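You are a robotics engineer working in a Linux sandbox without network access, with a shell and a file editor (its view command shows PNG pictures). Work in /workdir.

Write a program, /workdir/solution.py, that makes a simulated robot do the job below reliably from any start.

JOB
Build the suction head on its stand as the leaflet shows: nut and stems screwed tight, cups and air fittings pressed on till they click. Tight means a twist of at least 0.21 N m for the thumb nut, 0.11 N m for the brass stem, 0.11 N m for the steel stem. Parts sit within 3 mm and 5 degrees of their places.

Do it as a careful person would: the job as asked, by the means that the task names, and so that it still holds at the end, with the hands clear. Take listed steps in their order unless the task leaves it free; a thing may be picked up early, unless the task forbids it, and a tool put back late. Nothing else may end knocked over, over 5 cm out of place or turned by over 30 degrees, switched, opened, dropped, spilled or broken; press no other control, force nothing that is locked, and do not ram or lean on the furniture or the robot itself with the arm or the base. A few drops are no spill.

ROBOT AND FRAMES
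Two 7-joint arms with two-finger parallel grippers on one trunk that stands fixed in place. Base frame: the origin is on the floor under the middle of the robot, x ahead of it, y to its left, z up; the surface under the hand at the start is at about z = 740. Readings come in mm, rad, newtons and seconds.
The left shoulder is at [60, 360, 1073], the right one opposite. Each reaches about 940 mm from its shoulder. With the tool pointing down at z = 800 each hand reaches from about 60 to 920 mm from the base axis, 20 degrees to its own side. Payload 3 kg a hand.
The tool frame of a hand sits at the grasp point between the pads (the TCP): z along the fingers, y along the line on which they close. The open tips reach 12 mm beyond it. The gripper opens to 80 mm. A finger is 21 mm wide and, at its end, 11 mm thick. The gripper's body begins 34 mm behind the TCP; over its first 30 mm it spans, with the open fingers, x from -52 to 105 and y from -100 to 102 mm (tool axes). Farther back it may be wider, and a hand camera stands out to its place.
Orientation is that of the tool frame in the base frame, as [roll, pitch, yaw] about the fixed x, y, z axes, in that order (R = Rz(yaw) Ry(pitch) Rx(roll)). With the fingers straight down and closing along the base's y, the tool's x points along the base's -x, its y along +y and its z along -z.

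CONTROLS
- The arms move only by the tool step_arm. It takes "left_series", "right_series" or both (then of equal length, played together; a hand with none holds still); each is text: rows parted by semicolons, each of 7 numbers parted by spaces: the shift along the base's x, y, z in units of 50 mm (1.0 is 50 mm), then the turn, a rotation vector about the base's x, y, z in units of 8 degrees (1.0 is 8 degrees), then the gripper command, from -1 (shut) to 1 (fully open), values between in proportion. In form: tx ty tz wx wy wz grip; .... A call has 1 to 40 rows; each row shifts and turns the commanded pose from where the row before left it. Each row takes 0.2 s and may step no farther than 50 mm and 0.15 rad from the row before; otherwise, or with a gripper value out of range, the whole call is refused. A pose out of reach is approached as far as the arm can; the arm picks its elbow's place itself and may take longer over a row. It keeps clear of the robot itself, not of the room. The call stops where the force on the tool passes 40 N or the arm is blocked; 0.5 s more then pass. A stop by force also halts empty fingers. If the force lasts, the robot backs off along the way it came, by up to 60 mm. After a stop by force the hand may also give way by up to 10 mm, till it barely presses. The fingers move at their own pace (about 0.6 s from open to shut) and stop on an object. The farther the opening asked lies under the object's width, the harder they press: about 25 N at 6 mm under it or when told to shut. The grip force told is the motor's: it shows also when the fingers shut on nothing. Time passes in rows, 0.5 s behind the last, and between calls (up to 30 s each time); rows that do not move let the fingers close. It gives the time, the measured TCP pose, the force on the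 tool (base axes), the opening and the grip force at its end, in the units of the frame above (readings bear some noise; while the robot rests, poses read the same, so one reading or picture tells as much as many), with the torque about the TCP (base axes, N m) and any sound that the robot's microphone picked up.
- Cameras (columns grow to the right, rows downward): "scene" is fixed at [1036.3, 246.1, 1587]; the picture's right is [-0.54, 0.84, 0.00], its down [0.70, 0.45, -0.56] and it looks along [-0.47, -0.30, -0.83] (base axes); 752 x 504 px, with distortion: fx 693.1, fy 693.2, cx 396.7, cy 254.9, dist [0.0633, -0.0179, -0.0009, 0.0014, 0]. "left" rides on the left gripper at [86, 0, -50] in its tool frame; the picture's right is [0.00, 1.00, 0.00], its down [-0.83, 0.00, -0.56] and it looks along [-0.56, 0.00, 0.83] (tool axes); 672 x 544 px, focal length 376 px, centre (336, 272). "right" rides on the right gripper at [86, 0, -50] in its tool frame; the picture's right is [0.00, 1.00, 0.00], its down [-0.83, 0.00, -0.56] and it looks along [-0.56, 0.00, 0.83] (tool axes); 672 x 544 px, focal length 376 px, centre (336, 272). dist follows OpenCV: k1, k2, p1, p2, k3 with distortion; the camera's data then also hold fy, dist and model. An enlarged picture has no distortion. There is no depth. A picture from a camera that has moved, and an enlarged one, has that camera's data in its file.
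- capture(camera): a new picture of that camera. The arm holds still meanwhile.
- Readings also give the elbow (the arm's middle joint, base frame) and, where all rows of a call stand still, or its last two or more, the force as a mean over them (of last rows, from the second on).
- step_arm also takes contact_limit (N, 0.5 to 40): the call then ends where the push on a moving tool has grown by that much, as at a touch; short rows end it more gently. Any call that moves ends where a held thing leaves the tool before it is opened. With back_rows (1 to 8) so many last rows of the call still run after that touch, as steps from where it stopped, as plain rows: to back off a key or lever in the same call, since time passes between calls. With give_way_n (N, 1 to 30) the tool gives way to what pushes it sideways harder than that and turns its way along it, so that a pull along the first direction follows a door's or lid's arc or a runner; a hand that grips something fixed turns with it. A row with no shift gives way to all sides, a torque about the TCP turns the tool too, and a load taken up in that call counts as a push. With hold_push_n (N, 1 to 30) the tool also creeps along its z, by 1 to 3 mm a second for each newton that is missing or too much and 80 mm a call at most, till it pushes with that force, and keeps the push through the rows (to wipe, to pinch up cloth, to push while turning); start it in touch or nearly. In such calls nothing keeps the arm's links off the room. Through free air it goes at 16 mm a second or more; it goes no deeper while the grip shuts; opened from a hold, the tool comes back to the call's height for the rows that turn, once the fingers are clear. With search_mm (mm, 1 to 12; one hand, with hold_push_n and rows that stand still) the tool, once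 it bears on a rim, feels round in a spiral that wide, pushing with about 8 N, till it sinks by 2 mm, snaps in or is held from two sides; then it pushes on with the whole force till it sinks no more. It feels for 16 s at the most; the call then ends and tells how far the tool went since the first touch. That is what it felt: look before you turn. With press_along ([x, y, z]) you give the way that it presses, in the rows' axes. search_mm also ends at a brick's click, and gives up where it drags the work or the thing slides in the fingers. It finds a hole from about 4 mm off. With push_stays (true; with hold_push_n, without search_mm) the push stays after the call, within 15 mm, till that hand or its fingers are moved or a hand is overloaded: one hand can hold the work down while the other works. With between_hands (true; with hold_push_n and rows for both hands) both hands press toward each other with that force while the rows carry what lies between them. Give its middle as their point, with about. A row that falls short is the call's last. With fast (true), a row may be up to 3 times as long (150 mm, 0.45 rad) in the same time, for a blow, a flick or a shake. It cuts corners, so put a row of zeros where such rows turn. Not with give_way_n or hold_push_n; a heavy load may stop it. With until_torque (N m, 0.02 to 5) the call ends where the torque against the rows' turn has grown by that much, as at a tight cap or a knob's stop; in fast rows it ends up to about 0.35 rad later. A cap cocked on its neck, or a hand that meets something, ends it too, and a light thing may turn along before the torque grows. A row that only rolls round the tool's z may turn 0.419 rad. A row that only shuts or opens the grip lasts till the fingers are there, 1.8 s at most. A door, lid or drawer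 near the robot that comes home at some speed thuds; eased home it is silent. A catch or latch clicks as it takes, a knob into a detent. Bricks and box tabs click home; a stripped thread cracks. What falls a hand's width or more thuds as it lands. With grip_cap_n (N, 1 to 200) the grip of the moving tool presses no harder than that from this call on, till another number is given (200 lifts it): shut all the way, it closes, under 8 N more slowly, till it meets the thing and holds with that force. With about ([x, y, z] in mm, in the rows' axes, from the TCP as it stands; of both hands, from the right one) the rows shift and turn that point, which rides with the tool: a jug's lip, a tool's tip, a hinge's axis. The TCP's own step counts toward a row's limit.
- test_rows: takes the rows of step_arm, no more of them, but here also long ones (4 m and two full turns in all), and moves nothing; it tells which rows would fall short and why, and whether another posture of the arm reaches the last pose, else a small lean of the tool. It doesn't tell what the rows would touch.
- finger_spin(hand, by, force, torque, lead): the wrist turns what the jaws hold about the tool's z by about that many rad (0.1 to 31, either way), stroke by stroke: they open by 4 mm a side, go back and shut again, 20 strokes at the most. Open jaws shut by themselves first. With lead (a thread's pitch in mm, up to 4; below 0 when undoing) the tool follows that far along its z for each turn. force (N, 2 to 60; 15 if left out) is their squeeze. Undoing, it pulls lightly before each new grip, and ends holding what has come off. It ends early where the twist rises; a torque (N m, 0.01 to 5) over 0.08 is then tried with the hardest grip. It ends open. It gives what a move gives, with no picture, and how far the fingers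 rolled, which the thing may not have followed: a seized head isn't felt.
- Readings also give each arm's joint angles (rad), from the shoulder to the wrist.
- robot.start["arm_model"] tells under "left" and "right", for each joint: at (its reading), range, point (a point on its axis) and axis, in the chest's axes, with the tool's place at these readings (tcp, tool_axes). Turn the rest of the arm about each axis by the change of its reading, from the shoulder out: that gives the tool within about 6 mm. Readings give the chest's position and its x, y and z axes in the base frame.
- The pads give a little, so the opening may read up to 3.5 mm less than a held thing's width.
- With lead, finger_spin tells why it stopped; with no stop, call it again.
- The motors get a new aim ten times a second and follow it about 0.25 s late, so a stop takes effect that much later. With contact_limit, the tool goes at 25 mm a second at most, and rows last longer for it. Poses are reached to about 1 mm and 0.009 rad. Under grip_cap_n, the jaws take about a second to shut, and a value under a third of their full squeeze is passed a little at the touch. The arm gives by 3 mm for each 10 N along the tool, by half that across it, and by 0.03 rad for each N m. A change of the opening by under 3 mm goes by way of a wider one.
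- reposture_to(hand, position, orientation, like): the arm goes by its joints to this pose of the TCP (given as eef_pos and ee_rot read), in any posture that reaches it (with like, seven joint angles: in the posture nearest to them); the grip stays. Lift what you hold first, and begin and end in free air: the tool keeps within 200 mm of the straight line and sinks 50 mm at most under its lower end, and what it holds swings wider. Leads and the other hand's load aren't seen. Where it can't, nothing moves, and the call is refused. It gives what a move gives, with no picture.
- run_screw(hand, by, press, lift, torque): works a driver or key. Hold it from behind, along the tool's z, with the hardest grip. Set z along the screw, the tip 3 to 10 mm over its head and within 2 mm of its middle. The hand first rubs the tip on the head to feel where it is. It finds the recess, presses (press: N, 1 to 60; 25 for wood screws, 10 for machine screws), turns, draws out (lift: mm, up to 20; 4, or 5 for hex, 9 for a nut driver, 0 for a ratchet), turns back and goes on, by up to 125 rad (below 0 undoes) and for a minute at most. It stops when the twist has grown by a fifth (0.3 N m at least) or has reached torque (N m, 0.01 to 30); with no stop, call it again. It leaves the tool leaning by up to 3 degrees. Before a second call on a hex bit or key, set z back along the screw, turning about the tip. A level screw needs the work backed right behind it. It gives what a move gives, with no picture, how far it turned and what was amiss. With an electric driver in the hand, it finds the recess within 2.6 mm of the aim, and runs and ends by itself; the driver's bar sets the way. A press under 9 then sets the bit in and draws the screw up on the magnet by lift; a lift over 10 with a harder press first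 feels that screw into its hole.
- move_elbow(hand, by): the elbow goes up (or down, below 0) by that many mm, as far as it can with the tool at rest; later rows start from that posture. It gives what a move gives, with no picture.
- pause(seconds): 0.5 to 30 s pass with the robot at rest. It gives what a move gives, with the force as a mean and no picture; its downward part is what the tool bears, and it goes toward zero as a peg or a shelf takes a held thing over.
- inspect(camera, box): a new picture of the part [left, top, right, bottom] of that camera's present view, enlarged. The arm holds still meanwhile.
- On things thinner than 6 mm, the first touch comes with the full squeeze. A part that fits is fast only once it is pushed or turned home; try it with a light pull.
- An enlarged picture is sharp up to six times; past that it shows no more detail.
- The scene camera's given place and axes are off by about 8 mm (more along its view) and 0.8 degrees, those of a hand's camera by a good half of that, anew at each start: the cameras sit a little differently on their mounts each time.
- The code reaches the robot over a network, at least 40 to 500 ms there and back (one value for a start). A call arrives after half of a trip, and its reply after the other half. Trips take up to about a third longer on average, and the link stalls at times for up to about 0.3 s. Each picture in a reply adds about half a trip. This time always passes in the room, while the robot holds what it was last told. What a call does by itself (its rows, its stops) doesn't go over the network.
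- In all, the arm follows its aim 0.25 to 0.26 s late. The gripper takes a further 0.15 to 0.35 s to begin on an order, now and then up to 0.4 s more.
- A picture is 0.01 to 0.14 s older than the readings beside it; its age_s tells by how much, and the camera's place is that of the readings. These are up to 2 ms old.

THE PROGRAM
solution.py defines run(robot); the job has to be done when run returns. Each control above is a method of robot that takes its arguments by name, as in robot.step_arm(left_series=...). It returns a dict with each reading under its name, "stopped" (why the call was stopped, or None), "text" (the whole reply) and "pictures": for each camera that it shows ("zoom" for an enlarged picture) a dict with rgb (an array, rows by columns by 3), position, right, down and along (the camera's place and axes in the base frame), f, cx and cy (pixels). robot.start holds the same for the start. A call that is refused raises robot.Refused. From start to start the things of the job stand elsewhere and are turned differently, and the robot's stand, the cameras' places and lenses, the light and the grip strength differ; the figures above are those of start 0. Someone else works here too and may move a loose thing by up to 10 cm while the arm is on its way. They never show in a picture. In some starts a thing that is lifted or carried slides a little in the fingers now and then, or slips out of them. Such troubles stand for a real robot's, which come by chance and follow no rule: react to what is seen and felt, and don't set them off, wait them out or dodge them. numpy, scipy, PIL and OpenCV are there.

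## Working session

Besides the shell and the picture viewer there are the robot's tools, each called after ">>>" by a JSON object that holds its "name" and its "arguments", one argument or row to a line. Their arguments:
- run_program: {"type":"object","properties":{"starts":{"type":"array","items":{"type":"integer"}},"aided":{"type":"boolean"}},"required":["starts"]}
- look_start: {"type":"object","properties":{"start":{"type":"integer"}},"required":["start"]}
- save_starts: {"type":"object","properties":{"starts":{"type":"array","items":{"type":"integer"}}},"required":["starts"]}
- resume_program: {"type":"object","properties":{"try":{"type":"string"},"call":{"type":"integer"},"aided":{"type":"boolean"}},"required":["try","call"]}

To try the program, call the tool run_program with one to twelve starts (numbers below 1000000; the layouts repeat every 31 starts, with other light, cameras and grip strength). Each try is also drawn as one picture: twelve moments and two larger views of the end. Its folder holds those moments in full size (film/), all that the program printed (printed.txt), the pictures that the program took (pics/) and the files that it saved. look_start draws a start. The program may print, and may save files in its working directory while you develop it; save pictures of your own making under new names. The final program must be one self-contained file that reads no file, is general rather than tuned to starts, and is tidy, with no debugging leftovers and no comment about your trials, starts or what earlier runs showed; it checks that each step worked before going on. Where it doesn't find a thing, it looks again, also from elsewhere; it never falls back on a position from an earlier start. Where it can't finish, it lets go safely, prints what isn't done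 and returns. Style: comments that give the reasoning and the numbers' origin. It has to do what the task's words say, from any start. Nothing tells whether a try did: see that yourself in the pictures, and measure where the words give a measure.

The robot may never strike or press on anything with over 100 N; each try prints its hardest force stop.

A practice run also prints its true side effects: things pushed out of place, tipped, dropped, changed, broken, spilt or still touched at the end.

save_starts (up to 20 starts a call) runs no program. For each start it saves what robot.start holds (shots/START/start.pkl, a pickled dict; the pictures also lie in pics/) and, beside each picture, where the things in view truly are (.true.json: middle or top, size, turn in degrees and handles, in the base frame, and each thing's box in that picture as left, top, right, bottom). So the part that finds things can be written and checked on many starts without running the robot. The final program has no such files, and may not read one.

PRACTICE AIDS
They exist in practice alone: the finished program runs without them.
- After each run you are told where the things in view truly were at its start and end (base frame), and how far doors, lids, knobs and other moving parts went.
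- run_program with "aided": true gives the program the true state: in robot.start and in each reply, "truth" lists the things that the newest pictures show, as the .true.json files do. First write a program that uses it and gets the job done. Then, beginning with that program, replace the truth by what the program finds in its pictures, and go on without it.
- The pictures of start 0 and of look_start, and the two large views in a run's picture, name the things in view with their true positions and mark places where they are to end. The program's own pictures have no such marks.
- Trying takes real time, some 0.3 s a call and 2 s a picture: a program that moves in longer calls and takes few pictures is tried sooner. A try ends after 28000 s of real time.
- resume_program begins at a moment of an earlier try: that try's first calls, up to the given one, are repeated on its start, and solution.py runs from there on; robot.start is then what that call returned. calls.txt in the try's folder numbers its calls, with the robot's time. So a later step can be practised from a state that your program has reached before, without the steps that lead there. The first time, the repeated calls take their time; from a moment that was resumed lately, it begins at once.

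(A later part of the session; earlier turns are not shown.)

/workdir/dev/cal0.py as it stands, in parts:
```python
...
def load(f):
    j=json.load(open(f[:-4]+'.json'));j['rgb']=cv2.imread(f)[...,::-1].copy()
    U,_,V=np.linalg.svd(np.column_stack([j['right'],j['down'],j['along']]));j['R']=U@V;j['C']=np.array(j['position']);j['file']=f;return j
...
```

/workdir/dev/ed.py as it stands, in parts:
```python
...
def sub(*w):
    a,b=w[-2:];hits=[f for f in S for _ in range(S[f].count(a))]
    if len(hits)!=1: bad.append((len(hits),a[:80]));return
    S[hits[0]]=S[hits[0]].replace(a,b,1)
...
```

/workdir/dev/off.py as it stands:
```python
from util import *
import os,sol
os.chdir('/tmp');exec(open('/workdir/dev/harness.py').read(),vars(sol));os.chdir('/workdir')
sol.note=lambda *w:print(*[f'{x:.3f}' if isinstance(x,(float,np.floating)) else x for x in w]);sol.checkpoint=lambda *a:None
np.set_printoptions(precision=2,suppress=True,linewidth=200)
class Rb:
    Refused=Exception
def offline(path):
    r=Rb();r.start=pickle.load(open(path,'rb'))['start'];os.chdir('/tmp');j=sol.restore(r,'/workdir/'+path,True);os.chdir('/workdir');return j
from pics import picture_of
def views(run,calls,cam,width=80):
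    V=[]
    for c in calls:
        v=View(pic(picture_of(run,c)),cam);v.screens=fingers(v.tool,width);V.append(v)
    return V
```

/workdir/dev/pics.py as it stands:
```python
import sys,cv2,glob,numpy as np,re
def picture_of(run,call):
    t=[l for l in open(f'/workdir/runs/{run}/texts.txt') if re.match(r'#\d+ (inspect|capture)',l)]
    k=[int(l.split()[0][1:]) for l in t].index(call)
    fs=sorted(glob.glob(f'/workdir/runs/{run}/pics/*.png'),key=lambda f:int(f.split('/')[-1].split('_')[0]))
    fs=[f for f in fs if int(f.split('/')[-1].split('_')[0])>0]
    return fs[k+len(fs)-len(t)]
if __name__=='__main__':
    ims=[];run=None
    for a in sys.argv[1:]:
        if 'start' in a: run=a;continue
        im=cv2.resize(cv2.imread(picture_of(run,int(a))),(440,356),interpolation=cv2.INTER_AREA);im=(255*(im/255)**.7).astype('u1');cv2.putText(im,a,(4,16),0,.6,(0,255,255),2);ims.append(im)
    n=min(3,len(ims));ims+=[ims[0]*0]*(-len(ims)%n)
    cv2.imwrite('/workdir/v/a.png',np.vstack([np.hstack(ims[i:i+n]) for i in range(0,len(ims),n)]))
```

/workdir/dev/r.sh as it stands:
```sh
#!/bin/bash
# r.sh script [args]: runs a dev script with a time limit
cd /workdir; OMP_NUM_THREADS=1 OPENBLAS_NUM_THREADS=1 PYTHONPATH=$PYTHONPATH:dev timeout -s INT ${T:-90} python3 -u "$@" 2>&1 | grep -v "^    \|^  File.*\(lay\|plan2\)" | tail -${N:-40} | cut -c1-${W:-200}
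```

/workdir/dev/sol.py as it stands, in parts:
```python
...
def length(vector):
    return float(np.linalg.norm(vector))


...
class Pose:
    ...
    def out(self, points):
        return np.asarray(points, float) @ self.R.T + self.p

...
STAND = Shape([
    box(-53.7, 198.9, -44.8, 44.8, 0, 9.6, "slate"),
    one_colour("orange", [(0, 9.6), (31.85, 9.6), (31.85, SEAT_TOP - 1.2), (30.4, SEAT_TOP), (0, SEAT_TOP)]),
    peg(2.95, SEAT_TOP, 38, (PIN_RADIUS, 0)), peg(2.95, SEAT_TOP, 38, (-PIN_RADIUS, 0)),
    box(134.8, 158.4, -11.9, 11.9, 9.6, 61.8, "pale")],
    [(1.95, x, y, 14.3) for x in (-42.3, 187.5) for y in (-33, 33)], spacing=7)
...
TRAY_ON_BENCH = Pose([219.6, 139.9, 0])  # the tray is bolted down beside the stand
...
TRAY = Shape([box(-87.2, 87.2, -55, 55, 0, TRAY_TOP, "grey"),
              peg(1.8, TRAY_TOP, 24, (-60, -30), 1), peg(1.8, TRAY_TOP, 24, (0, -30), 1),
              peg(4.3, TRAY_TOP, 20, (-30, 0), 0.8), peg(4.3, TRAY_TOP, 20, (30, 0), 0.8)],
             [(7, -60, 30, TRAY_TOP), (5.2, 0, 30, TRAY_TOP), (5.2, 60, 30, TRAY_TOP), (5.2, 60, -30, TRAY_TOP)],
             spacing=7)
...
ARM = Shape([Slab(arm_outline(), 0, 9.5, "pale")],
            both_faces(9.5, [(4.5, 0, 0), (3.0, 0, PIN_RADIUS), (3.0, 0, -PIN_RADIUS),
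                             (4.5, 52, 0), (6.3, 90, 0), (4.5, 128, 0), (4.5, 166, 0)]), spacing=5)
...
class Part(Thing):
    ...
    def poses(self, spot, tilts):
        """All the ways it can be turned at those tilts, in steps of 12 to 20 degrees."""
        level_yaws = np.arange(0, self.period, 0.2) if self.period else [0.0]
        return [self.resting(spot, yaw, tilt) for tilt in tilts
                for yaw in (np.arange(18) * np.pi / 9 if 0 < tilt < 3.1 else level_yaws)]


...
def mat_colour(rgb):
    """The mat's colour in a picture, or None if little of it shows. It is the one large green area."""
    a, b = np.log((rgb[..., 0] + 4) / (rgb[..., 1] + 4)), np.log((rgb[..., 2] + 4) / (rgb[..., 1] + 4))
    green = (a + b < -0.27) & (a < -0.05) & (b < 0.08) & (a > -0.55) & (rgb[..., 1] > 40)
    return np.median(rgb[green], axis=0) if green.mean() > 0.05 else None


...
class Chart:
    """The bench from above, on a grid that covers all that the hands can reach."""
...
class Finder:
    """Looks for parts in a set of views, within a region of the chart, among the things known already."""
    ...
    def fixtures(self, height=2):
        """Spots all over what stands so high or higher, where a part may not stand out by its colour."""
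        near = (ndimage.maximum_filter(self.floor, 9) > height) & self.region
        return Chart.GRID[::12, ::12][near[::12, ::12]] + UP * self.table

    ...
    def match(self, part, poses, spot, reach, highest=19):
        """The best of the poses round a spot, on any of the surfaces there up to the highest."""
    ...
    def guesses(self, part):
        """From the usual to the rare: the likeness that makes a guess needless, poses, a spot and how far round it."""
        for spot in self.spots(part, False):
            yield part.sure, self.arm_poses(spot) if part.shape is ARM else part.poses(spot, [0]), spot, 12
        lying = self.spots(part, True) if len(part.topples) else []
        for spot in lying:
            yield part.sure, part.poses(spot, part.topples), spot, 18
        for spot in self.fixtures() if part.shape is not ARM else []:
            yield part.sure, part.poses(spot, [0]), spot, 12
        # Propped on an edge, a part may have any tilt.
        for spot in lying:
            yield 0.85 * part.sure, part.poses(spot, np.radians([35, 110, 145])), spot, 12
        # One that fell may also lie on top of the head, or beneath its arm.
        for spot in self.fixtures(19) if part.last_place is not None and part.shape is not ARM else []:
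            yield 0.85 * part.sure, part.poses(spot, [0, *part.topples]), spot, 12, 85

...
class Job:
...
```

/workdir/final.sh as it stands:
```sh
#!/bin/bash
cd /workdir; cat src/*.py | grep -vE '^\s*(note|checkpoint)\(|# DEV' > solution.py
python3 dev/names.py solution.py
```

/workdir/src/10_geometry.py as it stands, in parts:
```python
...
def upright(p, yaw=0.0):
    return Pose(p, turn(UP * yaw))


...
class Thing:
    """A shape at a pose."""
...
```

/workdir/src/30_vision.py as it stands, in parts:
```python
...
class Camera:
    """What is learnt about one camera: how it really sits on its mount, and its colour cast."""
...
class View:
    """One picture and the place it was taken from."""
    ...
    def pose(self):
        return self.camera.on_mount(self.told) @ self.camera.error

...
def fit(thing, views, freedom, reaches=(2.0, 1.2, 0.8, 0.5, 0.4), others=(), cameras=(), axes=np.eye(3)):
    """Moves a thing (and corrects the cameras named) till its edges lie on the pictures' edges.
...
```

```bash
cd /workdir && cat > dev/h9.py <<'EOF'
from off import *
import json
from PIL import Image
def P(n):
    f=glob.glob(f'runs/048_start362/pics/{n:03d}_*.json')[0];j=json.load(open(f));j['rgb']=np.array(Image.open(f[:-5]+'.png').convert('RGB'));return j
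r=Rb();r.start=pickle.load(open('shots/21/start.pkl','rb'));j=Job(r);b=j.bench;b.table=740.
b.stand=Thing(STAND,upright([660.75,95.35,740],-2.356));b.tray=Thing(TRAY,b.stand.pose@TRAY_ON_BENCH)
for ns in eval(sys.argv[1]):
    c=Camera();c.cast=mat_colour(P(ns[0])['rgb']);V=[View(P(n),c) for n in ns]
    st=Thing(STAND,b.stand.pose);print(ns,'stand fit',fit(st,V,[3,3,3,0,0,.02]),st.pose.p-b.stand.pose.p)
    p=b.parts[6];p.last_place=np.array([585,14,780.]);p.pose=None
    F=Finder(V,[st,b.tray],740.,np.linalg.norm((Chart.GRID-p.last_place)[...,:2],axis=2)<135)
    best=0
    for enough,*g in F.guesses(p):
        s,q=F.match(p,*g)
        if s>.3: print('  ',enough,round(s,3),q.out(p.shape.middle).round(),round(q.tilt,2),'STOPPED' if best>enough else '')
        best=max(best,s)
        if len(g)>3: break
EOF
(T=100 N=24 dev/r.sh dev/h9.py "[(72,75,77),(103,105,108)]" > /tmp/c0.txt & T=100 N=24 dev/r.sh dev/h9.py "[(161,163,166),(169,171,173)]" > /tmp/c1.txt; wait); cat /tmp/c0.txt /tmp/c1.txt
```

```text
/workdir/dev/sol.py:733: RuntimeWarning: divide by zero encountered in log
  a, b = np.log((rgb[..., 0] + 4) / (rgb[..., 1] + 4)), np.log((rgb[..., 2] + 4) / (rgb[..., 1] + 4))
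(72, 75, 77) stand fit 0.2679217958001448 [ 1.23 -0.32  2.23]
   0.47 0.327 [506. 113. 770.] 0.0 
   0.47 0.364 [469.  78. 770.] 0.0 
   0.47 0.319 [587. -68. 769.] 0.0 
   0.47 0.324 [505. 115. 770.] 0.0 
   0.47 0.31 [469.  81. 750.] 1.5 
   0.47 0.332 [586. -71. 756.] 1.61 
   0.47 0.304 [596. -77. 768.] 0.0 
   0.47 0.36 [602.  27. 781.] 0.0 
   0.39949999999999997 0.368 [527. 129. 766.] 2.42 
   0.39949999999999997 0.334 [483.  81. 768.] 0.61 
   0.39949999999999997 0.394 [467.  72. 766.] 2.53 
   0.39949999999999997 0.357 [590. -73. 766.] 2.55 
   0.39949999999999997 0.318 [512. 116. 766.] 0.6 
(103, 105, 108) stand fit 0.2984737139626908 [ 0.04 -0.78  0.98]
   0.47 0.32 [582. -69. 769.] 0.0 
   0.47 0.339 [622.  29. 758.] 1.55 
   0.47 0.363 [595.  27. 777.] 0.05 
   0.39949999999999997 0.348 [587. -68. 767.] 2.53 
   0.39949999999999997 0.338 [552.  38. 766.] 2.49 
   0.39949999999999997 0.337 [601.  80. 762.] 1.95 
   0.39949999999999997 0.339 [631.  44. 773.] 2.53 
   0.47 0.306 [588. -74. 769.] 0.0 
   0.47 0.342 [586.  34. 778.] 0.0 
   0.47 0.351 [545.  22. 779.] 0.0 
   0.47 0.3 [586. -78. 772.] 0.0 
   0.47 0.367 [572.  34. 780.] 0.0 
   0.47 0.301 [595.  31. 780.] 0.0 
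   0.47 0.341 [594.  38. 781.] 0.11 
   0.39949999999999997 0.315 [491. 111. 766.] 0.59 
   0.39949999999999997 0.385 [584. -64. 765.] 0.55 
   0.39949999999999997 0.329 [492. 108. 766.] 2.56 
   0.39949999999999997 0.327 [601.  85. 765.] 1.8 
(169, 171, 173) stand fit 0.2740911713791114 [-0.14 -0.4   0.84]
   0.47 0.301 [483.  93. 770.] 0.0 
   0.47 0.315 [581. -67. 769.] 0.0 
   0.47 0.387 [561.  21. 778.] 0.0 
   0.47 0.316 [482.  94. 748.] 1.63 
   0.47 0.364 [596.  78. 759.] 1.67 
   0.47 0.301 [577.  64. 777.] 0.0 
   0.47 0.318 [618. -70. 786.] 0.0 
   0.47 0.315 [596.  34. 779.] 0.0 
   0.39949999999999997 0.366 [587. -65. 764.] 0.64 
   0.39949999999999997 0.333 [504. 114. 765.] 0.6 
   0.39949999999999997 0.339 [603.  84. 762.] 1.91 
   0.39949999999999997 0.318 [648. 128. 776.] 0.63 
```

```bash
cd /workdir/dev && cat > e.py <<'EOF'
from ed import *
sub("""        for spot in self.fixtures() if part.shape is not ARM else []:
            yield part.sure, part.poses(spot, [0]), spot, 12
""","""        for spot in self.fixtures() if part.shape is not ARM else []:
            yield part.sure, part.poses(spot, [0]), spot, 12
        # Knocked over on the plate or the tray, a part lies within its own length (64 mm at most) of where it stood.
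        for spot in self.fixtures() if part.last_place is not None and len(part.topples) else []:
            if length((spot - part.last_place)[:2]) < 64:
                yield part.sure, part.poses(spot, part.topples), spot, 12
""")
EOF
python3 e.py; cd ..; cat src/*.py > dev/sol.py; sed -i "s/c.cast=mat_colour(P(ns\[0\])\['rgb'\])/c.cast=mat_colour(np.array(Image.open('runs\/048_start362\/pics\/000_left.png').convert('RGB')))/; s/if s>.3:/if s>.38:/" dev/h9.py; time (T=100 N=24 dev/r.sh dev/h9.py "[(72,75,77),(103,105,108)]" > /tmp/c0.txt & T=100 N=24 dev/r.sh dev/h9.py "[(161,163,166),(169,171,173)]" > /tmp/c1.txt; wait); cat /tmp/c0.txt /tmp/c1.txt; sed -n 1,28p src/30_vision.py; grep -n "mat_colour\|calibrate" src/*.py
```

```text
(72, 75, 77) stand fit 0.2679217958001448 [ 1.23 -0.32  2.23]
   0.39949999999999997 0.405 [468.  72. 768.] 0.62 
(103, 105, 108) stand fit 0.2984737139626908 [ 0.04 -0.78  0.98]
(161, 163, 166) stand fit 0.27422096317280453 [-0.21  0.08  2.21]
(169, 171, 173) stand fit 0.2740911713791114 [-0.14 -0.4   0.84]
   0.47 0.385 [587.  70. 759.] 1.56 
# ---------------------------------------------------------------------------
# Vision: models are laid over the pictures and moved till their edges meet those seen.
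# ---------------------------------------------------------------------------

class Camera:
    """What is learnt about one camera: how it really sits on its mount, and its colour cast."""

    def __init__(self):
        self.error, self.cast, self.known = Pose(), None, False
        self.shift, self.slopes, self.gaps = np.zeros(4), 0.03 * np.diag([1, 1, 1, 0.2]), np.zeros(4)

    def compare(self, told, expected):
        """The place told with a picture isn't quite where the tool's reading puts it: it is off by about 1 mm,
        always the same way, and by up to 5 mm along the view. Least squares tell the two apart."""
        if not self.known:
            self.slopes, self.gaps = np.r_[self.slopes, np.c_[np.eye(3), told.axis]], np.r_[self.gaps, expected - told.p]
            self.shift = np.linalg.lstsq(self.slopes, self.gaps, rcond=None)[0]

    def on_mount(self, told):
        return told.shifted(self.shift[:3] + self.shift[3] * told.axis)

    def balance(self, views):
        """Takes the colour cast from the mat. False if too little of that shows."""
        colours = [colour for colour in (mat_colour(view.rgb) for view in views) if colour is not None]
        if colours:
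            self.cast = np.median(colours, axis=0)
        return bool(colours)

src/30_vision.py:24:        colours = [colour for colour in (mat_colour(view.rgb) for view in views) if colour is not None]
src/35_search.py:18:def mat_colour(rgb):
src/55_bench.py:117:            self.calibrate(arm, [])
src/55_bench.py:187:        self.calibrate(left, views)
src/55_bench.py:232:    def calibrate(self, arm, views):
src/55_bench.py:250:        note("calibrated", arm.name, share, stand.pose.p, stand.pose.yaw, arm.camera.shift, arm.camera.error.p)
src/55_bench.py:266:                    self.calibrate(arm, [])
real	1m3.888s
user	2m2.856s
sys	0m0.349s
```

```bash
cd /workdir && sed -n 232,252p src/55_bench.py; grep -n "^def fit" -A12 src/30_vision.py; grep -n "^def adjust\|^def calib\|^def [a-z_]*(" src/30_vision.py; ls runs/048_start362/pics | grep -E "^(072|075|077|103|105|108|161|163|166|169|171|173).*png"
```

```text
    def calibrate(self, arm, views):
        """The camera's mount is off by some mm. Seen from all round, the stand stays put only if that is allowed for."""
        seat, space = self.stand.pose.out([0, 0, SEAT_TOP]), Space(self, arm)
        ahead = bearing(seat - arm.joints.shoulder)
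        first = arm is self.arms[0]
        for yaw, pitch in ((-3.0, 0.0), (-2.0, 0.7), (-1.0, 0.0), (0.2, 0.0), (1.4, 0.5)):
            pose = self.viewpoint(arm, seat, 170, ahead + yaw * arm.side, pitch, space)
            if pose and self.go_if_free(arm, pose):
                views = views + [arm.view(seat, 110)]
                if not first and len(views) < 4:
                    views.append(arm.view())
        if len(views) < 5 or not (first or arm.camera.balance(views[1:4:2])):
            raise Setback(f"the {arm.name} camera doesn't get to see the stand")
        freedom = [5, 5, 4, 0, 0, 0.02] if first else [0.5, 0.5, 0.3, 0, 0, 0.002]
        stand, others = Thing(STAND, self.stand.pose), self.near(self.stand)
        if not first:
            fit_with_camera(stand, views, freedom, arm.camera, others)
        share = fit(stand, views, freedom, (4, 3, 2, 1.5, 1, 0.7, 0.5, 0.4), others, [arm.camera])
        note("calibrated", arm.name, share, stand.pose.p, stand.pose.yaw, arm.camera.shift, arm.camera.error.p)
        if share < 0.6:
            raise Setback(f"the {arm.name} camera's pictures of the stand don't agree")
108:def fit(thing, views, freedom, reaches=(2.0, 1.2, 0.8, 0.5, 0.4), others=(), cameras=(), axes=np.eye(3)):
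109-    """Moves a thing (and corrects the cameras named) till its edges lie on the pictures' edges.
110-
111-    freedom: how far the thing may plausibly be off, as mm along and rad about the axes.
112-    reaches: how far (mm) an edge is looked for, round by round.
113-    Returns the share of its edges that were found in the pictures."""
114-    first, count, share = thing.pose, 6 + 6 * len(cameras), 0.0
115-    pivot = thing.shape.middle
116-    # A hand camera's mount is off by about 5 mm and 0.5 degrees (task sheet).
117-    stiffness = np.diag(1 / np.maximum(np.r_[freedom, ([6.0] * 3 + [0.012] * 3) * len(cameras)], 1e-4) ** 2)
118-    stiffness[:6, :6] = np.kron(np.eye(2), axes) @ stiffness[:6, :6] @ np.kron(np.eye(2), axes).T
119-    for reach in reaches:
120-        rows, gaps, weights, widths, total = [], [], [], [], 0
76:def mosaic(tiles):
85:def sample(image, pixels):
90:def edge_offsets(view, pixels, normals, reach):
108:def fit(thing, views, freedom, reaches=(2.0, 1.2, 0.8, 0.5, 0.4), others=(), cameras=(), axes=np.eye(3)):
072_zoom.png
075_zoom.png
077_zoom.png
103_zoom.png
105_zoom.png
108_zoom.png
161_zoom.png
163_zoom.png
166_zoom.png
169_zoom.png
171_zoom.png
173_zoom.png
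```

```bash
cd /workdir && cat > dev/h9.py <<'EOF'
from off import *
import json,time
from PIL import Image
def P(n):
    f=glob.glob(f'runs/048_start362/pics/{n:03d}_*.json')[0];j=json.load(open(f));j['rgb']=np.array(Image.open(f[:-5]+'.png').convert('RGB'));return j
r=Rb();r.start=pickle.load(open('shots/21/start.pkl','rb'));j=Job(r);b=j.bench;b.table=740.
b.stand=Thing(STAND,upright([660.75,95.35,740],-2.356));b.tray=Thing(TRAY,b.stand.pose@TRAY_ON_BENCH)
c=Camera();c.cast=mat_colour(np.array(Image.open('runs/048_start362/pics/000_left.png').convert('RGB')))
st=Thing(STAND,b.stand.pose);V=[View(P(n),c) for n in (72,75,77,103,105,108,161,163,166,169,171,173)]
print(fit(st,V,[.5,.5,.3,0,0,.002],(8,6,4,3,2,1.5,1,.7,.5,.4),[],[c]),c.error.p)
for ns in eval(sys.argv[1]):
    V=[View(P(n),c) for n in ns];print(ns);t=time.time()
    p=b.parts[6];p.last_place=np.array([585,14,780.]);p.pose=None
    F=Finder(V,[st,b.tray],740.,np.linalg.norm((Chart.GRID-p.last_place)[...,:2],axis=2)<135)
    s,q=F.match(p,p.poses(np.array([560,34,740.]),p.topples),np.array([560,34,740.]),12);print('  direct',s,q and (q.out(p.shape.middle).round(),q.tilt))
    best=0
    for k,(enough,*g) in enumerate(F.guesses(p)):
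        if best>enough or len(g)>3: break
        s,q=F.match(p,*g)
        if s>.37: print('  ',k,enough,round(s,3),q.out(p.shape.middle).round(),round(q.tilt,2))
        best=max(best,s)
    print('  ',k,time.time()-t)
EOF
time (T=100 N=24 dev/r.sh dev/h9.py "[(72,75,77),(103,105,108)]" > /tmp/c0.txt & T=100 N=24 dev/r.sh dev/h9.py "[(161,163,166),(169,171,173)]" > /tmp/c1.txt; wait); cat /tmp/c0.txt /tmp/c1.txt
```

```text
0.7380736714975845 [ 5.43 -0.58 -6.45]
(72, 75, 77)
  direct 0.5172071217738428 (array([558.,  33., 758.]), 1.5417003740732351)
   18 0.47 0.515 [557.  33. 757.] 1.54
   19 4.542927265167236
(103, 105, 108)
  direct 0.4512693896217969 (array([557.,  31., 757.]), 1.6071315025463073)
   58 0.47 0.37 [599.  38. 777.] 0.12
   86 0.47 0.412 [572.  17. 757.] 1.56
   87 0.47 0.451 [557.  31. 757.] 1.61
   88 0.47 0.43 [562.  40. 757.] 1.52
   91 0.47 0.412 [572.  17. 757.] 1.56
   92 0.47 0.387 [575.  40. 758.] 1.55
   102 23.61200451850891
0.7380736714975845 [ 5.43 -0.58 -6.45]
(161, 163, 166)
  direct 0.5934386484826739 (array([559.,  35., 759.]), 1.5745258595052953)
   2 0.47 0.372 [591. -69. 768.] 0.0
   84 0.47 0.593 [559.  35. 759.] 1.57
   85 21.529431581497192
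(169, 171, 173)
  direct 0.46270009560626546 (array([557.,  31., 757.]), 1.6586398081898777)
   84 0.47 0.463 [557.  31. 757.] 1.66
   89 0.47 0.447 [576.  22. 758.] 1.6
   99 21.82541251182556
real	0m46.793s
user	1m17.539s
sys	0m0.386s
```

```bash
cd /workdir && ./final.sh; python3 -c "import solution; print('ok')"; grep -nE "note\(|checkpoint|DEV" solution.py; cp solution.py dev/final_b.py; diff dev/final_a.py dev/final_b.py
```

```text
ok
1055a1056,1059
>         # Knocked over on the plate or the tray, a part lies within its own length (64 mm at most) of where it stood.
>         for spot in self.fixtures() if part.last_place is not None and len(part.topples) else []:
>             if length((spot - part.last_place)[:2]) < 64:
>                 yield part.sure, part.poses(spot, part.topples), spot, 12
1851c1855
<         return band_grips(part, (0, 0.15, -0.15, 0.3, -0.3, 0.45, -0.45, 0.6, 0.75, 0.9))
---
>         return band_grips(part, (0, 0.15, -0.15, 0.3, -0.3, 0.45, -0.45, 0.6, 0.68, 0.75, 0.9))
1935,1936c1939,1944
<         choices, best = [], None
<         for spin in spins or self.spins(grip, pose):
---
>         choices, best, spins = [], None, spins or self.spins(grip, pose)
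>         if spins is self.SPINS and pose is self.part.pose \
>                 and 0 < sum(arm.joints.may_reach(grip.tool(pose, spin)) for spin in spins) < 7:
>             # At the end of the arm's reach, the spins that will do may all lie between two steps of 15 degrees.
>             spins = np.arange(96) * np.pi / 48
>         for spin in spins:
```

>>> {"name": "run_program", "arguments": {
  "starts": [343,374,375,387,389,392,393,394,396,399,400]
}}

```text
start 343: the program ran to its end; ended at 969 s after 336 calls; force stops 0; side effects: none; picture: runs/050_start343/film.png
truly, at the start (base frame, mm): tool flange middle [630.0, 126.0, 772.0], turned 38.0 degrees; spacer middle [805.0, 10.0, 747.0], turned -124.0 degrees; tool arm middle [826.0, -137.0, 745.0], turned 13.0 degrees; thick washer middle [893.0, 75.0, 744.0], turned -147.0 degrees; brass stem middle [620.0, -34.0, 770.0], turned 177.0 degrees; suction cup middle [452.0, 49.0, 753.0], turned 71.0 degrees; steel stem middle [523.0, 120.0, 770.0], turned -117.0 degrees; suction cup middle [734.0, -163.0, 763.0], turned 147.0 degrees; air fitting middle [368.0, -10.0, 754.0], turned -31.0 degrees; air fitting middle [570.0, 45.0, 764.0], turned -18.0 degrees; thumb nut middle [437.0, 105.0, 749.0], turned 30.0 degrees; leaflet middle [590.0, -356.0, 873.0], turned -176.0 degrees
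truly, at the end (base frame, mm): tool flange middle [685.0, 50.0, 802.0], turned -1.0 degrees; spacer middle [685.0, 50.0, 795.0], turned -2.0 degrees; tool arm middle [609.0, 50.0, 807.0], turned -180.0 degrees; thick washer middle [685.0, 50.0, 816.0], turned -83.0 degrees; brass stem middle [595.0, 50.0, 834.0], turned -167.0 degrees; suction cup middle [595.0, 50.0, 869.0], turned -3.0 degrees; steel stem middle [519.0, 50.0, 834.0], turned -111.0 degrees; suction cup middle [519.0, 50.0, 869.0], turned 146.0 degrees; air fitting middle [633.0, 50.0, 819.0], turned 59.0 degrees; air fitting middle [557.0, 50.0, 819.0], turned 148.0 degrees; thumb nut middle [685.0, 50.0, 829.0], turned -28.0 degrees; leaflet middle [590.0, -356.0, 873.0], turned -176.0 degrees
The tool flange is in place.
The spacer is in place.
The tool arm is in place.
The washer is in place.
The thumb nut is tight.
The brass stem is tight.
The steel stem is tight.
The black cup has clicked.
The orange cup has clicked.
The inner air fitting has clicked.
The outer air fitting has clicked.
The suction head is built.

start 374: the program ran to its end; ended at 1064 s after 398 calls; force stops 0; side effects: none; picture: runs/050_start374/film.png
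truly, at the start (base frame, mm): tool flange middle [630.0, 126.0, 772.0], turned 38.0 degrees; spacer middle [805.0, 10.0, 747.0], turned -124.0 degrees; tool arm middle [826.0, -136.0, 745.0], turned 13.0 degrees; thick washer middle [893.0, 75.0, 744.0], turned -147.0 degrees; brass stem middle [620.0, -34.0, 770.0], turned 177.0 degrees; suction cup middle [452.0, 49.0, 753.0], turned 71.0 degrees; steel stem middle [523.0, 120.0, 770.0], turned -117.0 degrees; suction cup middle [734.0, -163.0, 763.0], turned 147.0 degrees; air fitting middle [368.0, -10.0, 754.0], turned -31.0 degrees; air fitting middle [570.0, 45.0, 764.0], turned -18.0 degrees; thumb nut middle [436.0, 105.0, 749.0], turned 30.0 degrees; leaflet middle [590.0, -356.0, 873.0], turned -176.0 degrees
truly, at the end (base frame, mm): tool flange middle [685.0, 50.0, 802.0], turned 0.0 degrees; spacer middle [685.0, 49.0, 795.0], turned -1.0 degrees; tool arm middle [609.0, 49.0, 807.0], turned 180.0 degrees; thick washer middle [686.0, 49.0, 816.0], turned -40.0 degrees; brass stem middle [596.0, 50.0, 834.0], turned -176.0 degrees; suction cup middle [596.0, 50.0, 869.0], turned 146.0 degrees; steel stem middle [520.0, 50.0, 834.0], turned -111.0 degrees; suction cup middle [520.0, 50.0, 869.0], turned 147.0 degrees; air fitting middle [634.0, 49.0, 819.0], turned 58.0 degrees; air fitting middle [558.0, 50.0, 819.0], turned 146.0 degrees; thumb nut middle [685.0, 50.0, 829.0], turned -25.0 degrees; leaflet middle [590.0, -356.0, 873.0], turned -176.0 degrees
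Setback: the washer has slid in the fingers.
The tool flange is in place.
Setback: the fingers didn't close on the spacer as they should.
Setback: the spacer has slipped.
The spacer is in place.
The tool arm is in place.
The washer is in place.
The thumb nut is tight.
Setback: the brass stem has slid in the fingers.
The brass stem is tight.
The steel stem is tight.
The black cup has clicked.
The orange cup has clicked.
The inner air fitting has clicked.
The outer air fitting has clicked.
The suction head is built.

start 375: the program ran to its end; ended at 578 s after 245 calls; force stops 0; side effects: none; picture: runs/050_start375/film.png
truly, at the start (base frame, mm): tool flange middle [708.0, -51.0, 772.0], turned 19.0 degrees; spacer middle [722.0, 125.0, 747.0], turned 153.0 degrees; tool arm middle [766.0, -134.0, 745.0], turned 179.0 degrees; thick washer middle [779.0, 41.0, 744.0], turned 3.0 degrees; brass stem middle [345.0, -106.0, 770.0], turned -17.0 degrees; suction cup middle [464.0, -172.0, 753.0], turned 169.0 degrees; steel stem middle [445.0, 110.0, 770.0], turned 107.0 degrees; suction cup middle [615.0, -138.0, 753.0], turned -72.0 degrees; air fitting middle [617.0, -26.0, 754.0], turned 94.0 degrees; air fitting middle [379.0, -191.0, 754.0], turned -18.0 degrees; thumb nut middle [854.0, -40.0, 749.0], turned -154.0 degrees; leaflet middle [566.0, -320.0, 873.0], turned 178.0 degrees
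truly, at the end (base frame, mm): tool flange middle [685.0, 50.0, 802.0], turned 0.0 degrees; spacer middle [685.0, 50.0, 795.0], turned -180.0 degrees; tool arm middle [609.0, 50.0, 807.0], turned 180.0 degrees; thick washer middle [750.0, 41.0, 750.0], turned 47.0 degrees; brass stem middle [345.0, -106.0, 770.0], turned -17.0 degrees; suction cup middle [464.0, -172.0, 753.0], turned 169.0 degrees; steel stem middle [445.0, 110.0, 770.0], turned 107.0 degrees; suction cup middle [615.0, -138.0, 753.0], turned -72.0 degrees; air fitting middle [617.0, -26.0, 754.0], turned 94.0 degrees; air fitting middle [379.0, -191.0, 754.0], turned -18.0 degrees; thumb nut middle [854.0, -40.0, 749.0], turned -154.0 degrees; leaflet middle [566.0, -320.0, 873.0], turned 178.0 degrees
The tool flange is in place.
The spacer is in place.
The tool arm is in place.
Setback: the washer has slipped.
Setback: there is no way to grip the washer.
Setback: there is no way to grip the washer.
Setback: there is no way to grip the washer.
Setback: there is no way to grip the washer.
Setback: there is no way to grip the washer.
Setback: there is no way to grip the washer.
Setback: there is no way to grip the washer.
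Setback: there is no way to grip the washer.
Setback: there is no way to grip the washer.
Setback: there is no way to grip the washer.
Setback: there is no way to grip the washer.
Giving up: there is no way to grip the washer.
Not done: washer, thumb nut, brass stem, steel stem, black cup, orange cup, inner air fitting, outer air fitting

start 387: the program ran to its end; ended at 920 s after 325 calls; force stops 0; side effects: none; picture: runs/050_start387/film.png
truly, at the start (base frame, mm): tool flange middle [874.0, 191.0, 772.0], turned -12.0 degrees; spacer middle [636.0, 71.0, 747.0], turned -121.0 degrees; tool arm middle [785.0, 51.0, 745.0], turned -120.0 degrees; thick washer middle [720.0, 349.0, 744.0], turned 24.0 degrees; brass stem middle [671.0, -68.0, 770.0], turned -109.0 degrees; suction cup middle [613.0, 245.0, 752.0], turned -75.0 degrees; steel stem middle [403.0, -62.0, 770.0], turned 122.0 degrees; suction cup middle [458.0, -178.0, 753.0], turned 141.0 degrees; air fitting middle [555.0, -213.0, 754.0], turned -108.0 degrees; air fitting middle [426.0, -125.0, 754.0], turned 4.0 degrees; thumb nut middle [382.0, 50.0, 749.0], turned 42.0 degrees; leaflet middle [833.0, -175.0, 873.0], turned -127.0 degrees
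truly, at the end (base frame, mm): tool flange middle [591.0, 167.0, 802.0], turned 44.0 degrees; tool arm middle [536.0, 113.0, 807.0], turned -135.0 degrees; thick washer middle [591.0, 166.0, 816.0], turned 8.0 degrees; brass stem middle [527.0, 103.0, 834.0], turned -110.0 degrees; suction cup middle [527.0, 103.0, 869.0], turned 142.0 degrees; steel stem middle [473.0, 50.0, 834.0], turned 145.0 degrees; suction cup middle [473.0, 50.0, 869.0], turned 171.0 degrees; air fitting middle [554.0, 130.0, 819.0], turned 57.0 degrees; air fitting middle [500.0, 77.0, 819.0], turned 5.0 degrees; thumb nut middle [591.0, 167.0, 829.0], turned 8.0 degrees
The tool flange is in place.
The spacer is in place.
The tool arm is in place.
The washer is in place.
The thumb nut is tight.
The brass stem is tight.
The steel stem is tight.
The black cup has clicked.
The orange cup has clicked.
The inner air fitting has clicked.
The outer air fitting has clicked.
The suction head is built.

start 389: the program ran to its end; ended at 1024 s after 346 calls; force stops 0; side effects: none; picture: runs/050_start389/film.png
truly, at the start (base frame, mm): tool flange middle [801.0, 4.0, 772.0], turned 67.0 degrees; spacer middle [589.0, -117.0, 747.0], turned 159.0 degrees; tool arm middle [759.0, -106.0, 745.0], turned -177.0 degrees; thick washer middle [728.0, -30.0, 744.0], turned -91.0 degrees; brass stem middle [440.0, 14.0, 780.0], turned 109.0 degrees; suction cup middle [688.0, -1.0, 763.0], turned -166.0 degrees; steel stem middle [401.0, 66.0, 770.0], turned 143.0 degrees; suction cup middle [521.0, -184.0, 753.0], turned -179.0 degrees; air fitting middle [580.0, -194.0, 754.0], turned -7.0 degrees; air fitting middle [576.0, -22.0, 764.0], turned -51.0 degrees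; thumb nut middle [472.0, -213.0, 749.0], turned -158.0 degrees; leaflet middle [529.0, -415.0, 873.0], turned -172.0 degrees
truly, at the end (base frame, mm): tool flange middle [635.0, 0.0, 802.0], turned 179.0 degrees; spacer middle [635.0, 0.0, 795.0], turned 179.0 degrees; tool arm middle [559.0, 0.0, 807.0], turned 180.0 degrees; thick washer middle [635.0, 0.0, 816.0], turned -152.0 degrees; brass stem middle [545.0, 0.0, 834.0], turned 78.0 degrees; suction cup middle [545.0, 0.0, 869.0], turned 28.0 degrees; steel stem middle [469.0, 0.0, 834.0], turned 134.0 degrees; suction cup middle [469.0, 0.0, 869.0], turned -89.0 degrees; air fitting middle [583.0, 0.0, 819.0], turned -68.0 degrees; air fitting middle [507.0, 0.0, 819.0], turned 114.0 degrees; thumb nut middle [635.0, 0.0, 829.0], turned 162.0 degrees; leaflet middle [529.0, -415.0, 873.0], turned -172.0 degrees
The tool flange is in place.
The spacer is in place.
The tool arm is in place.
The washer is in place.
The thumb nut is tight.
The brass stem is tight.
The steel stem is tight.
The black cup has clicked.
The orange cup has clicked.
The inner air fitting has clicked.
The outer air fitting has clicked.
The suction head is built.

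start 392: the program ran to its end; ended at 991 s after 326 calls; force stops 0; side effects: none; picture: runs/050_start392/film.png
truly, at the start (base frame, mm): tool flange middle [752.0, 39.0, 772.0], turned -73.0 degrees; spacer middle [845.0, -75.0, 747.0], turned 37.0 degrees; tool arm middle [735.0, -202.0, 745.0], turned -170.0 degrees; thick washer middle [854.0, 54.0, 744.0], turned -137.0 degrees; brass stem middle [622.0, -103.0, 770.0], turned 123.0 degrees; suction cup middle [607.0, 62.0, 753.0], turned -85.0 degrees; steel stem middle [520.0, -4.0, 780.0], turned 102.0 degrees; suction cup middle [516.0, -146.0, 753.0], turned -65.0 degrees; air fitting middle [420.0, -230.0, 754.0], turned 155.0 degrees; air fitting middle [510.0, 39.0, 764.0], turned -114.0 degrees; thumb nut middle [535.0, -183.0, 749.0], turned 173.0 degrees; leaflet middle [566.0, -399.0, 873.0], turned -172.0 degrees; seal carton middle [875.0, -425.0, 755.0], turned -178.0 degrees; seal carton middle [872.0, -482.0, 755.0], turned 177.0 degrees
truly, at the end (base frame, mm): tool flange middle [635.0, 0.0, 802.0], turned -1.0 degrees; spacer middle [635.0, 0.0, 795.0], turned -1.0 degrees; tool arm middle [559.0, 0.0, 807.0], turned -180.0 degrees; thick washer middle [635.0, -1.0, 816.0], turned -9.0 degrees; brass stem middle [545.0, 0.0, 834.0], turned 107.0 degrees; suction cup middle [545.0, 0.0, 869.0], turned 124.0 degrees; steel stem middle [469.0, -1.0, 834.0], turned 37.0 degrees; suction cup middle [469.0, -1.0, 869.0], turned -155.0 degrees; air fitting middle [583.0, 0.0, 819.0], turned -99.0 degrees; air fitting middle [507.0, 0.0, 819.0], turned -113.0 degrees; thumb nut middle [635.0, 0.0, 829.0], turned 162.0 degrees; leaflet middle [566.0, -399.0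, 873.0], turned -172.0 degrees
The tool flange is in place.
The spacer is in place.
The tool arm is in place.
The washer is in place.
The thumb nut is tight.
The brass stem is tight.
The steel stem is tight.
The black cup has clicked.
The orange cup has clicked.
The inner air fitting has clicked.
The outer air fitting has clicked.
The suction head is built.

start 393: the program ran to its end; ended at 1064 s after 373 calls; force stops 0; side effects: none; picture: runs/050_start393/film.png
truly, at the start (base frame, mm): tool flange middle [780.0, 172.0, 772.0], turned -31.0 degrees; spacer middle [889.0, 61.0, 747.0], turned -19.0 degrees; tool arm middle [766.0, -37.0, 745.0], turned -90.0 degrees; thick washer middle [696.0, 196.0, 744.0], turned 63.0 degrees; brass stem middle [626.0, 172.0, 770.0], turned -76.0 degrees; suction cup middle [586.0, -70.0, 753.0], turned 56.0 degrees; steel stem middle [585.0, 14.0, 780.0], turned 14.0 degrees; suction cup middle [749.0, 7.0, 763.0], turned -105.0 degrees; air fitting middle [409.0, -62.0, 754.0], turned -94.0 degrees; air fitting middle [613.0, 44.0, 764.0], turned -50.0 degrees; thumb nut middle [818.0, 300.0, 749.0], turned -92.0 degrees; leaflet middle [888.0, -248.0, 873.0], turned -135.0 degrees
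truly, at the end (base frame, mm): tool flange middle [661.0, 96.0, 802.0], turned 45.0 degrees; spacer middle [661.0, 96.0, 795.0], turned 45.0 degrees; tool arm middle [607.0, 42.0, 807.0], turned -135.0 degrees; thick washer middle [661.0, 96.0, 816.0], turned 108.0 degrees; brass stem middle [597.0, 32.0, 834.0], turned -90.0 degrees; suction cup middle [597.0, 32.0, 869.0], turned -153.0 degrees; steel stem middle [544.0, -22.0, 834.0], turned 50.0 degrees; suction cup middle [544.0, -22.0, 869.0], turned -120.0 degrees; air fitting middle [624.0, 59.0, 819.0], turned 41.0 degrees; air fitting middle [571.0, 5.0, 819.0], turned -34.0 degrees; thumb nut middle [661.0, 96.0, 829.0], turned -147.0 degrees
The tool flange is in place.
The spacer is in place.
The tool arm is in place.
The washer is in place.
The thumb nut is tight.
The brass stem is tight.
The steel stem is tight.
The black cup has clicked.
The orange cup has clicked.
The inner air fitting has clicked.
The outer air fitting has clicked.
The head stays 0.4 degrees off the stand's line.
The suction head is built.

start 394: the program ran to its end; ended at 949 s after 330 calls; force stops 0; side effects: none; picture: runs/050_start394/film.png
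truly, at the start (base frame, mm): tool flange middle [637.0, 79.0, 772.0], turned 165.0 degrees; spacer middle [842.0, 24.0, 747.0], turned -81.0 degrees; tool arm middle [665.0, -133.0, 745.0], turned -51.0 degrees; thick washer middle [406.0, -254.0, 744.0], turned 116.0 degrees; brass stem middle [548.0, -161.0, 770.0], turned 55.0 degrees; suction cup middle [363.0, -54.0, 753.0], turned 100.0 degrees; steel stem middle [543.0, 79.0, 770.0], turned 99.0 degrees; suction cup middle [624.0, -94.0, 763.0], turned 72.0 degrees; air fitting middle [324.0, -254.0, 754.0], turned -52.0 degrees; air fitting middle [489.0, -241.0, 754.0], turned -80.0 degrees; thumb nut middle [744.0, 64.0, 749.0], turned -100.0 degrees; leaflet middle [590.0, -410.0, 873.0], turned -176.0 degrees
truly, at the end (base frame, mm): tool flange middle [635.0, 0.0, 802.0], turned 179.0 degrees; spacer middle [635.0, 0.0, 795.0], turned -1.0 degrees; tool arm middle [559.0, 0.0, 807.0], turned 180.0 degrees; thick washer middle [636.0, 0.0, 816.0], turned 146.0 degrees; brass stem middle [546.0, 0.0, 834.0], turned 38.0 degrees; suction cup middle [546.0, 0.0, 869.0], turned 139.0 degrees; steel stem middle [470.0, 0.0, 834.0], turned 90.0 degrees; suction cup middle [470.0, 0.0, 869.0], turned 62.0 degrees; air fitting middle [508.0, 0.0, 819.0], turned 69.0 degrees; air fitting middle [584.0, 0.0, 819.0], turned 25.0 degrees; thumb nut middle [635.0, 0.0, 829.0], turned -112.0 degrees; leaflet middle [590.0, -410.0, 873.0], turned -176.0 degrees
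The tool flange is in place.
The spacer is in place.
The tool arm is in place.
The washer is in place.
The thumb nut is tight.
The brass stem is tight.
The steel stem is tight.
The black cup has clicked.
Setback: the orange cup isn't where it should be.
The orange cup has clicked.
The inner air fitting has clicked.
The outer air fitting has clicked.
The suction head is built.

start 396: the program ran to its end; ended at 1084 s after 368 calls; force stops 0; side effects: none; picture: runs/050_start396/film.png
truly, at the start (base frame, mm): tool flange middle [764.0, 23.0, 772.0], turned -31.0 degrees; spacer middle [611.0, 141.0, 747.0], turned 51.0 degrees; tool arm middle [803.0, -126.0, 745.0], turned -3.0 degrees; thick washer middle [558.0, -86.0, 744.0], turned 2.0 degrees; brass stem middle [542.0, 70.0, 780.0], turned 15.0 degrees; suction cup middle [445.0, -111.0, 769.0], turned -30.0 degrees; steel stem middle [550.0, -43.0, 770.0], turned 102.0 degrees; suction cup middle [711.0, -54.0, 753.0], turned 77.0 degrees; air fitting middle [562.0, -189.0, 754.0], turned 18.0 degrees; air fitting middle [611.0, -100.0, 754.0], turned -84.0 degrees; thumb nut middle [690.0, -193.0, 749.0], turned -73.0 degrees; leaflet middle [523.0, -358.0, 873.0], turned -178.0 degrees
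truly, at the end (base frame, mm): tool flange middle [635.0, 50.0, 802.0], turned -1.0 degrees; spacer middle [635.0, 50.0, 795.0], turned 179.0 degrees; tool arm middle [558.0, 49.0, 807.0], turned -180.0 degrees; thick washer middle [635.0, 49.0, 816.0], turned -7.0 degrees; brass stem middle [545.0, 49.0, 834.0], turned -61.0 degrees; suction cup middle [545.0, 49.0, 869.0], turned -13.0 degrees; steel stem middle [469.0, 49.0, 834.0], turned 119.0 degrees; suction cup middle [469.0, 49.0, 869.0], turned 93.0 degrees; air fitting middle [583.0, 49.0, 819.0], turned -42.0 degrees; air fitting middle [507.0, 49.0, 819.0], turned -37.0 degrees; thumb nut middle [635.0, 50.0, 829.0], turned -103.0 degrees; leaflet middle [523.0, -358.0, 873.0], turned -178.0 degrees
The tool flange is in place.
The spacer is in place.
The tool arm is in place.
The washer is in place.
The thumb nut is tight.
The brass stem is tight.
The steel stem is tight.
Setback: the black cup doesn't click.
The black cup has clicked.
The orange cup has clicked.
The inner air fitting has clicked.
The outer air fitting has clicked.
The suction head is built.

start 399: the program ran to its end; ended at 979 s after 329 calls; force stops 0; side effects: none; picture: runs/050_start399/film.png
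truly, at the start (base frame, mm): tool flange middle [811.0, 63.0, 772.0], turned -165.0 degrees; spacer middle [854.0, -104.0, 747.0], turned 63.0 degrees; tool arm middle [593.0, -209.0, 745.0], turned -165.0 degrees; thick washer middle [783.0, -152.0, 744.0], turned 99.0 degrees; brass stem middle [722.0, -136.0, 770.0], turned -27.0 degrees; suction cup middle [427.0, -112.0, 769.0], turned -140.0 degrees; steel stem middle [354.0, -18.0, 770.0], turned 70.0 degrees; suction cup middle [748.0, -5.0, 753.0], turned 0.0 degrees; air fitting middle [374.0, 23.0, 754.0], turned -3.0 degrees; air fitting middle [608.0, -39.0, 764.0], turned -2.0 degrees; thumb nut middle [762.0, -68.0, 749.0], turned -167.0 degrees; leaflet middle [562.0, -376.0, 873.0], turned 179.0 degrees
truly, at the end (base frame, mm): tool flange middle [635.0, 0.0, 802.0], turned 0.0 degrees; spacer middle [635.0, 0.0, 795.0], turned 0.0 degrees; tool arm middle [559.0, 0.0, 807.0], turned 180.0 degrees; thick washer middle [636.0, 0.0, 816.0], turned 158.0 degrees; brass stem middle [546.0, 0.0, 834.0], turned -13.0 degrees; suction cup middle [546.0, 0.0, 869.0], turned -125.0 degrees; steel stem middle [470.0, 1.0, 834.0], turned 104.0 degrees; suction cup middle [470.0, 1.0, 869.0], turned 44.0 degrees; air fitting middle [584.0, 0.0, 819.0], turned -109.0 degrees; air fitting middle [508.0, 1.0, 819.0], turned 13.0 degrees; thumb nut middle [635.0, 0.0, 829.0], turned -177.0 degrees; leaflet middle [562.0, -376.0, 873.0], turned 179.0 degrees
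Setback: the tool flange isn't where it should be.
The tool flange is in place.
The spacer is in place.
The tool arm is in place.
The washer is in place.
The thumb nut is tight.
The brass stem is tight.
The steel stem is tight.
The black cup has clicked.
The orange cup has clicked.
The inner air fitting has clicked.
The outer air fitting has clicked.
The suction head is built.

start 400: the program ran to its end; ended at 1124 s after 366 calls; force stops 0; side effects: none; picture: runs/050_start400/film.png
truly, at the start (base frame, mm): tool flange middle [880.0, 103.0, 772.0], turned -145.0 degrees; spacer middle [839.0, 15.0, 747.0], turned 20.0 degrees; tool arm middle [670.0, -103.0, 745.0], turned 159.0 degrees; thick washer middle [851.0, -65.0, 744.0], turned 162.0 degrees; brass stem middle [463.0, 56.0, 780.0], turned 58.0 degrees; suction cup middle [785.0, -98.0, 753.0], turned -89.0 degrees; steel stem middle [524.0, -27.0, 770.0], turned -6.0 degrees; suction cup middle [479.0, -167.0, 753.0], turned -81.0 degrees; air fitting middle [607.0, -14.0, 754.0], turned 170.0 degrees; air fitting middle [435.0, -184.0, 754.0], turned -122.0 degrees; thumb nut middle [755.0, 108.0, 749.0], turned 86.0 degrees; leaflet middle [591.0, -340.0, 873.0], turned 176.0 degrees
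truly, at the end (base frame, mm): tool flange middle [635.0, 50.0, 802.0], turned -1.0 degrees; spacer middle [635.0, 50.0, 795.0], turned 178.0 degrees; tool arm middle [558.0, 49.0, 807.0], turned -180.0 degrees; thick washer middle [635.0, 50.0, 816.0], turned 68.0 degrees; brass stem middle [545.0, 49.0, 834.0], turned 31.0 degrees; suction cup middle [545.0, 49.0, 869.0], turned -164.0 degrees; steel stem middle [469.0, 49.0, 834.0], turned 15.0 degrees; suction cup middle [469.0, 49.0, 869.0], turned -96.0 degrees; air fitting middle [507.0, 49.0, 819.0], turned -176.0 degrees; air fitting middle [583.0, 49.0, 819.0], turned -33.0 degrees; thumb nut middle [635.0, 50.0, 829.0], turned 10.0 degrees; leaflet middle [591.0, -340.0, 873.0], turned 176.0 degrees
The tool flange is in place.
The spacer is in place.
The tool arm is in place.
The washer is in place.
The thumb nut is tight.
The brass stem is tight.
The steel stem is tight.
Setback: the black cup isn't where it should be.
Setback: the black cup has slid in the fingers.
The black cup has clicked.
The orange cup has clicked.
The inner air fitting has clicked.
The outer air fitting has clicked.
The suction head is built.
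```

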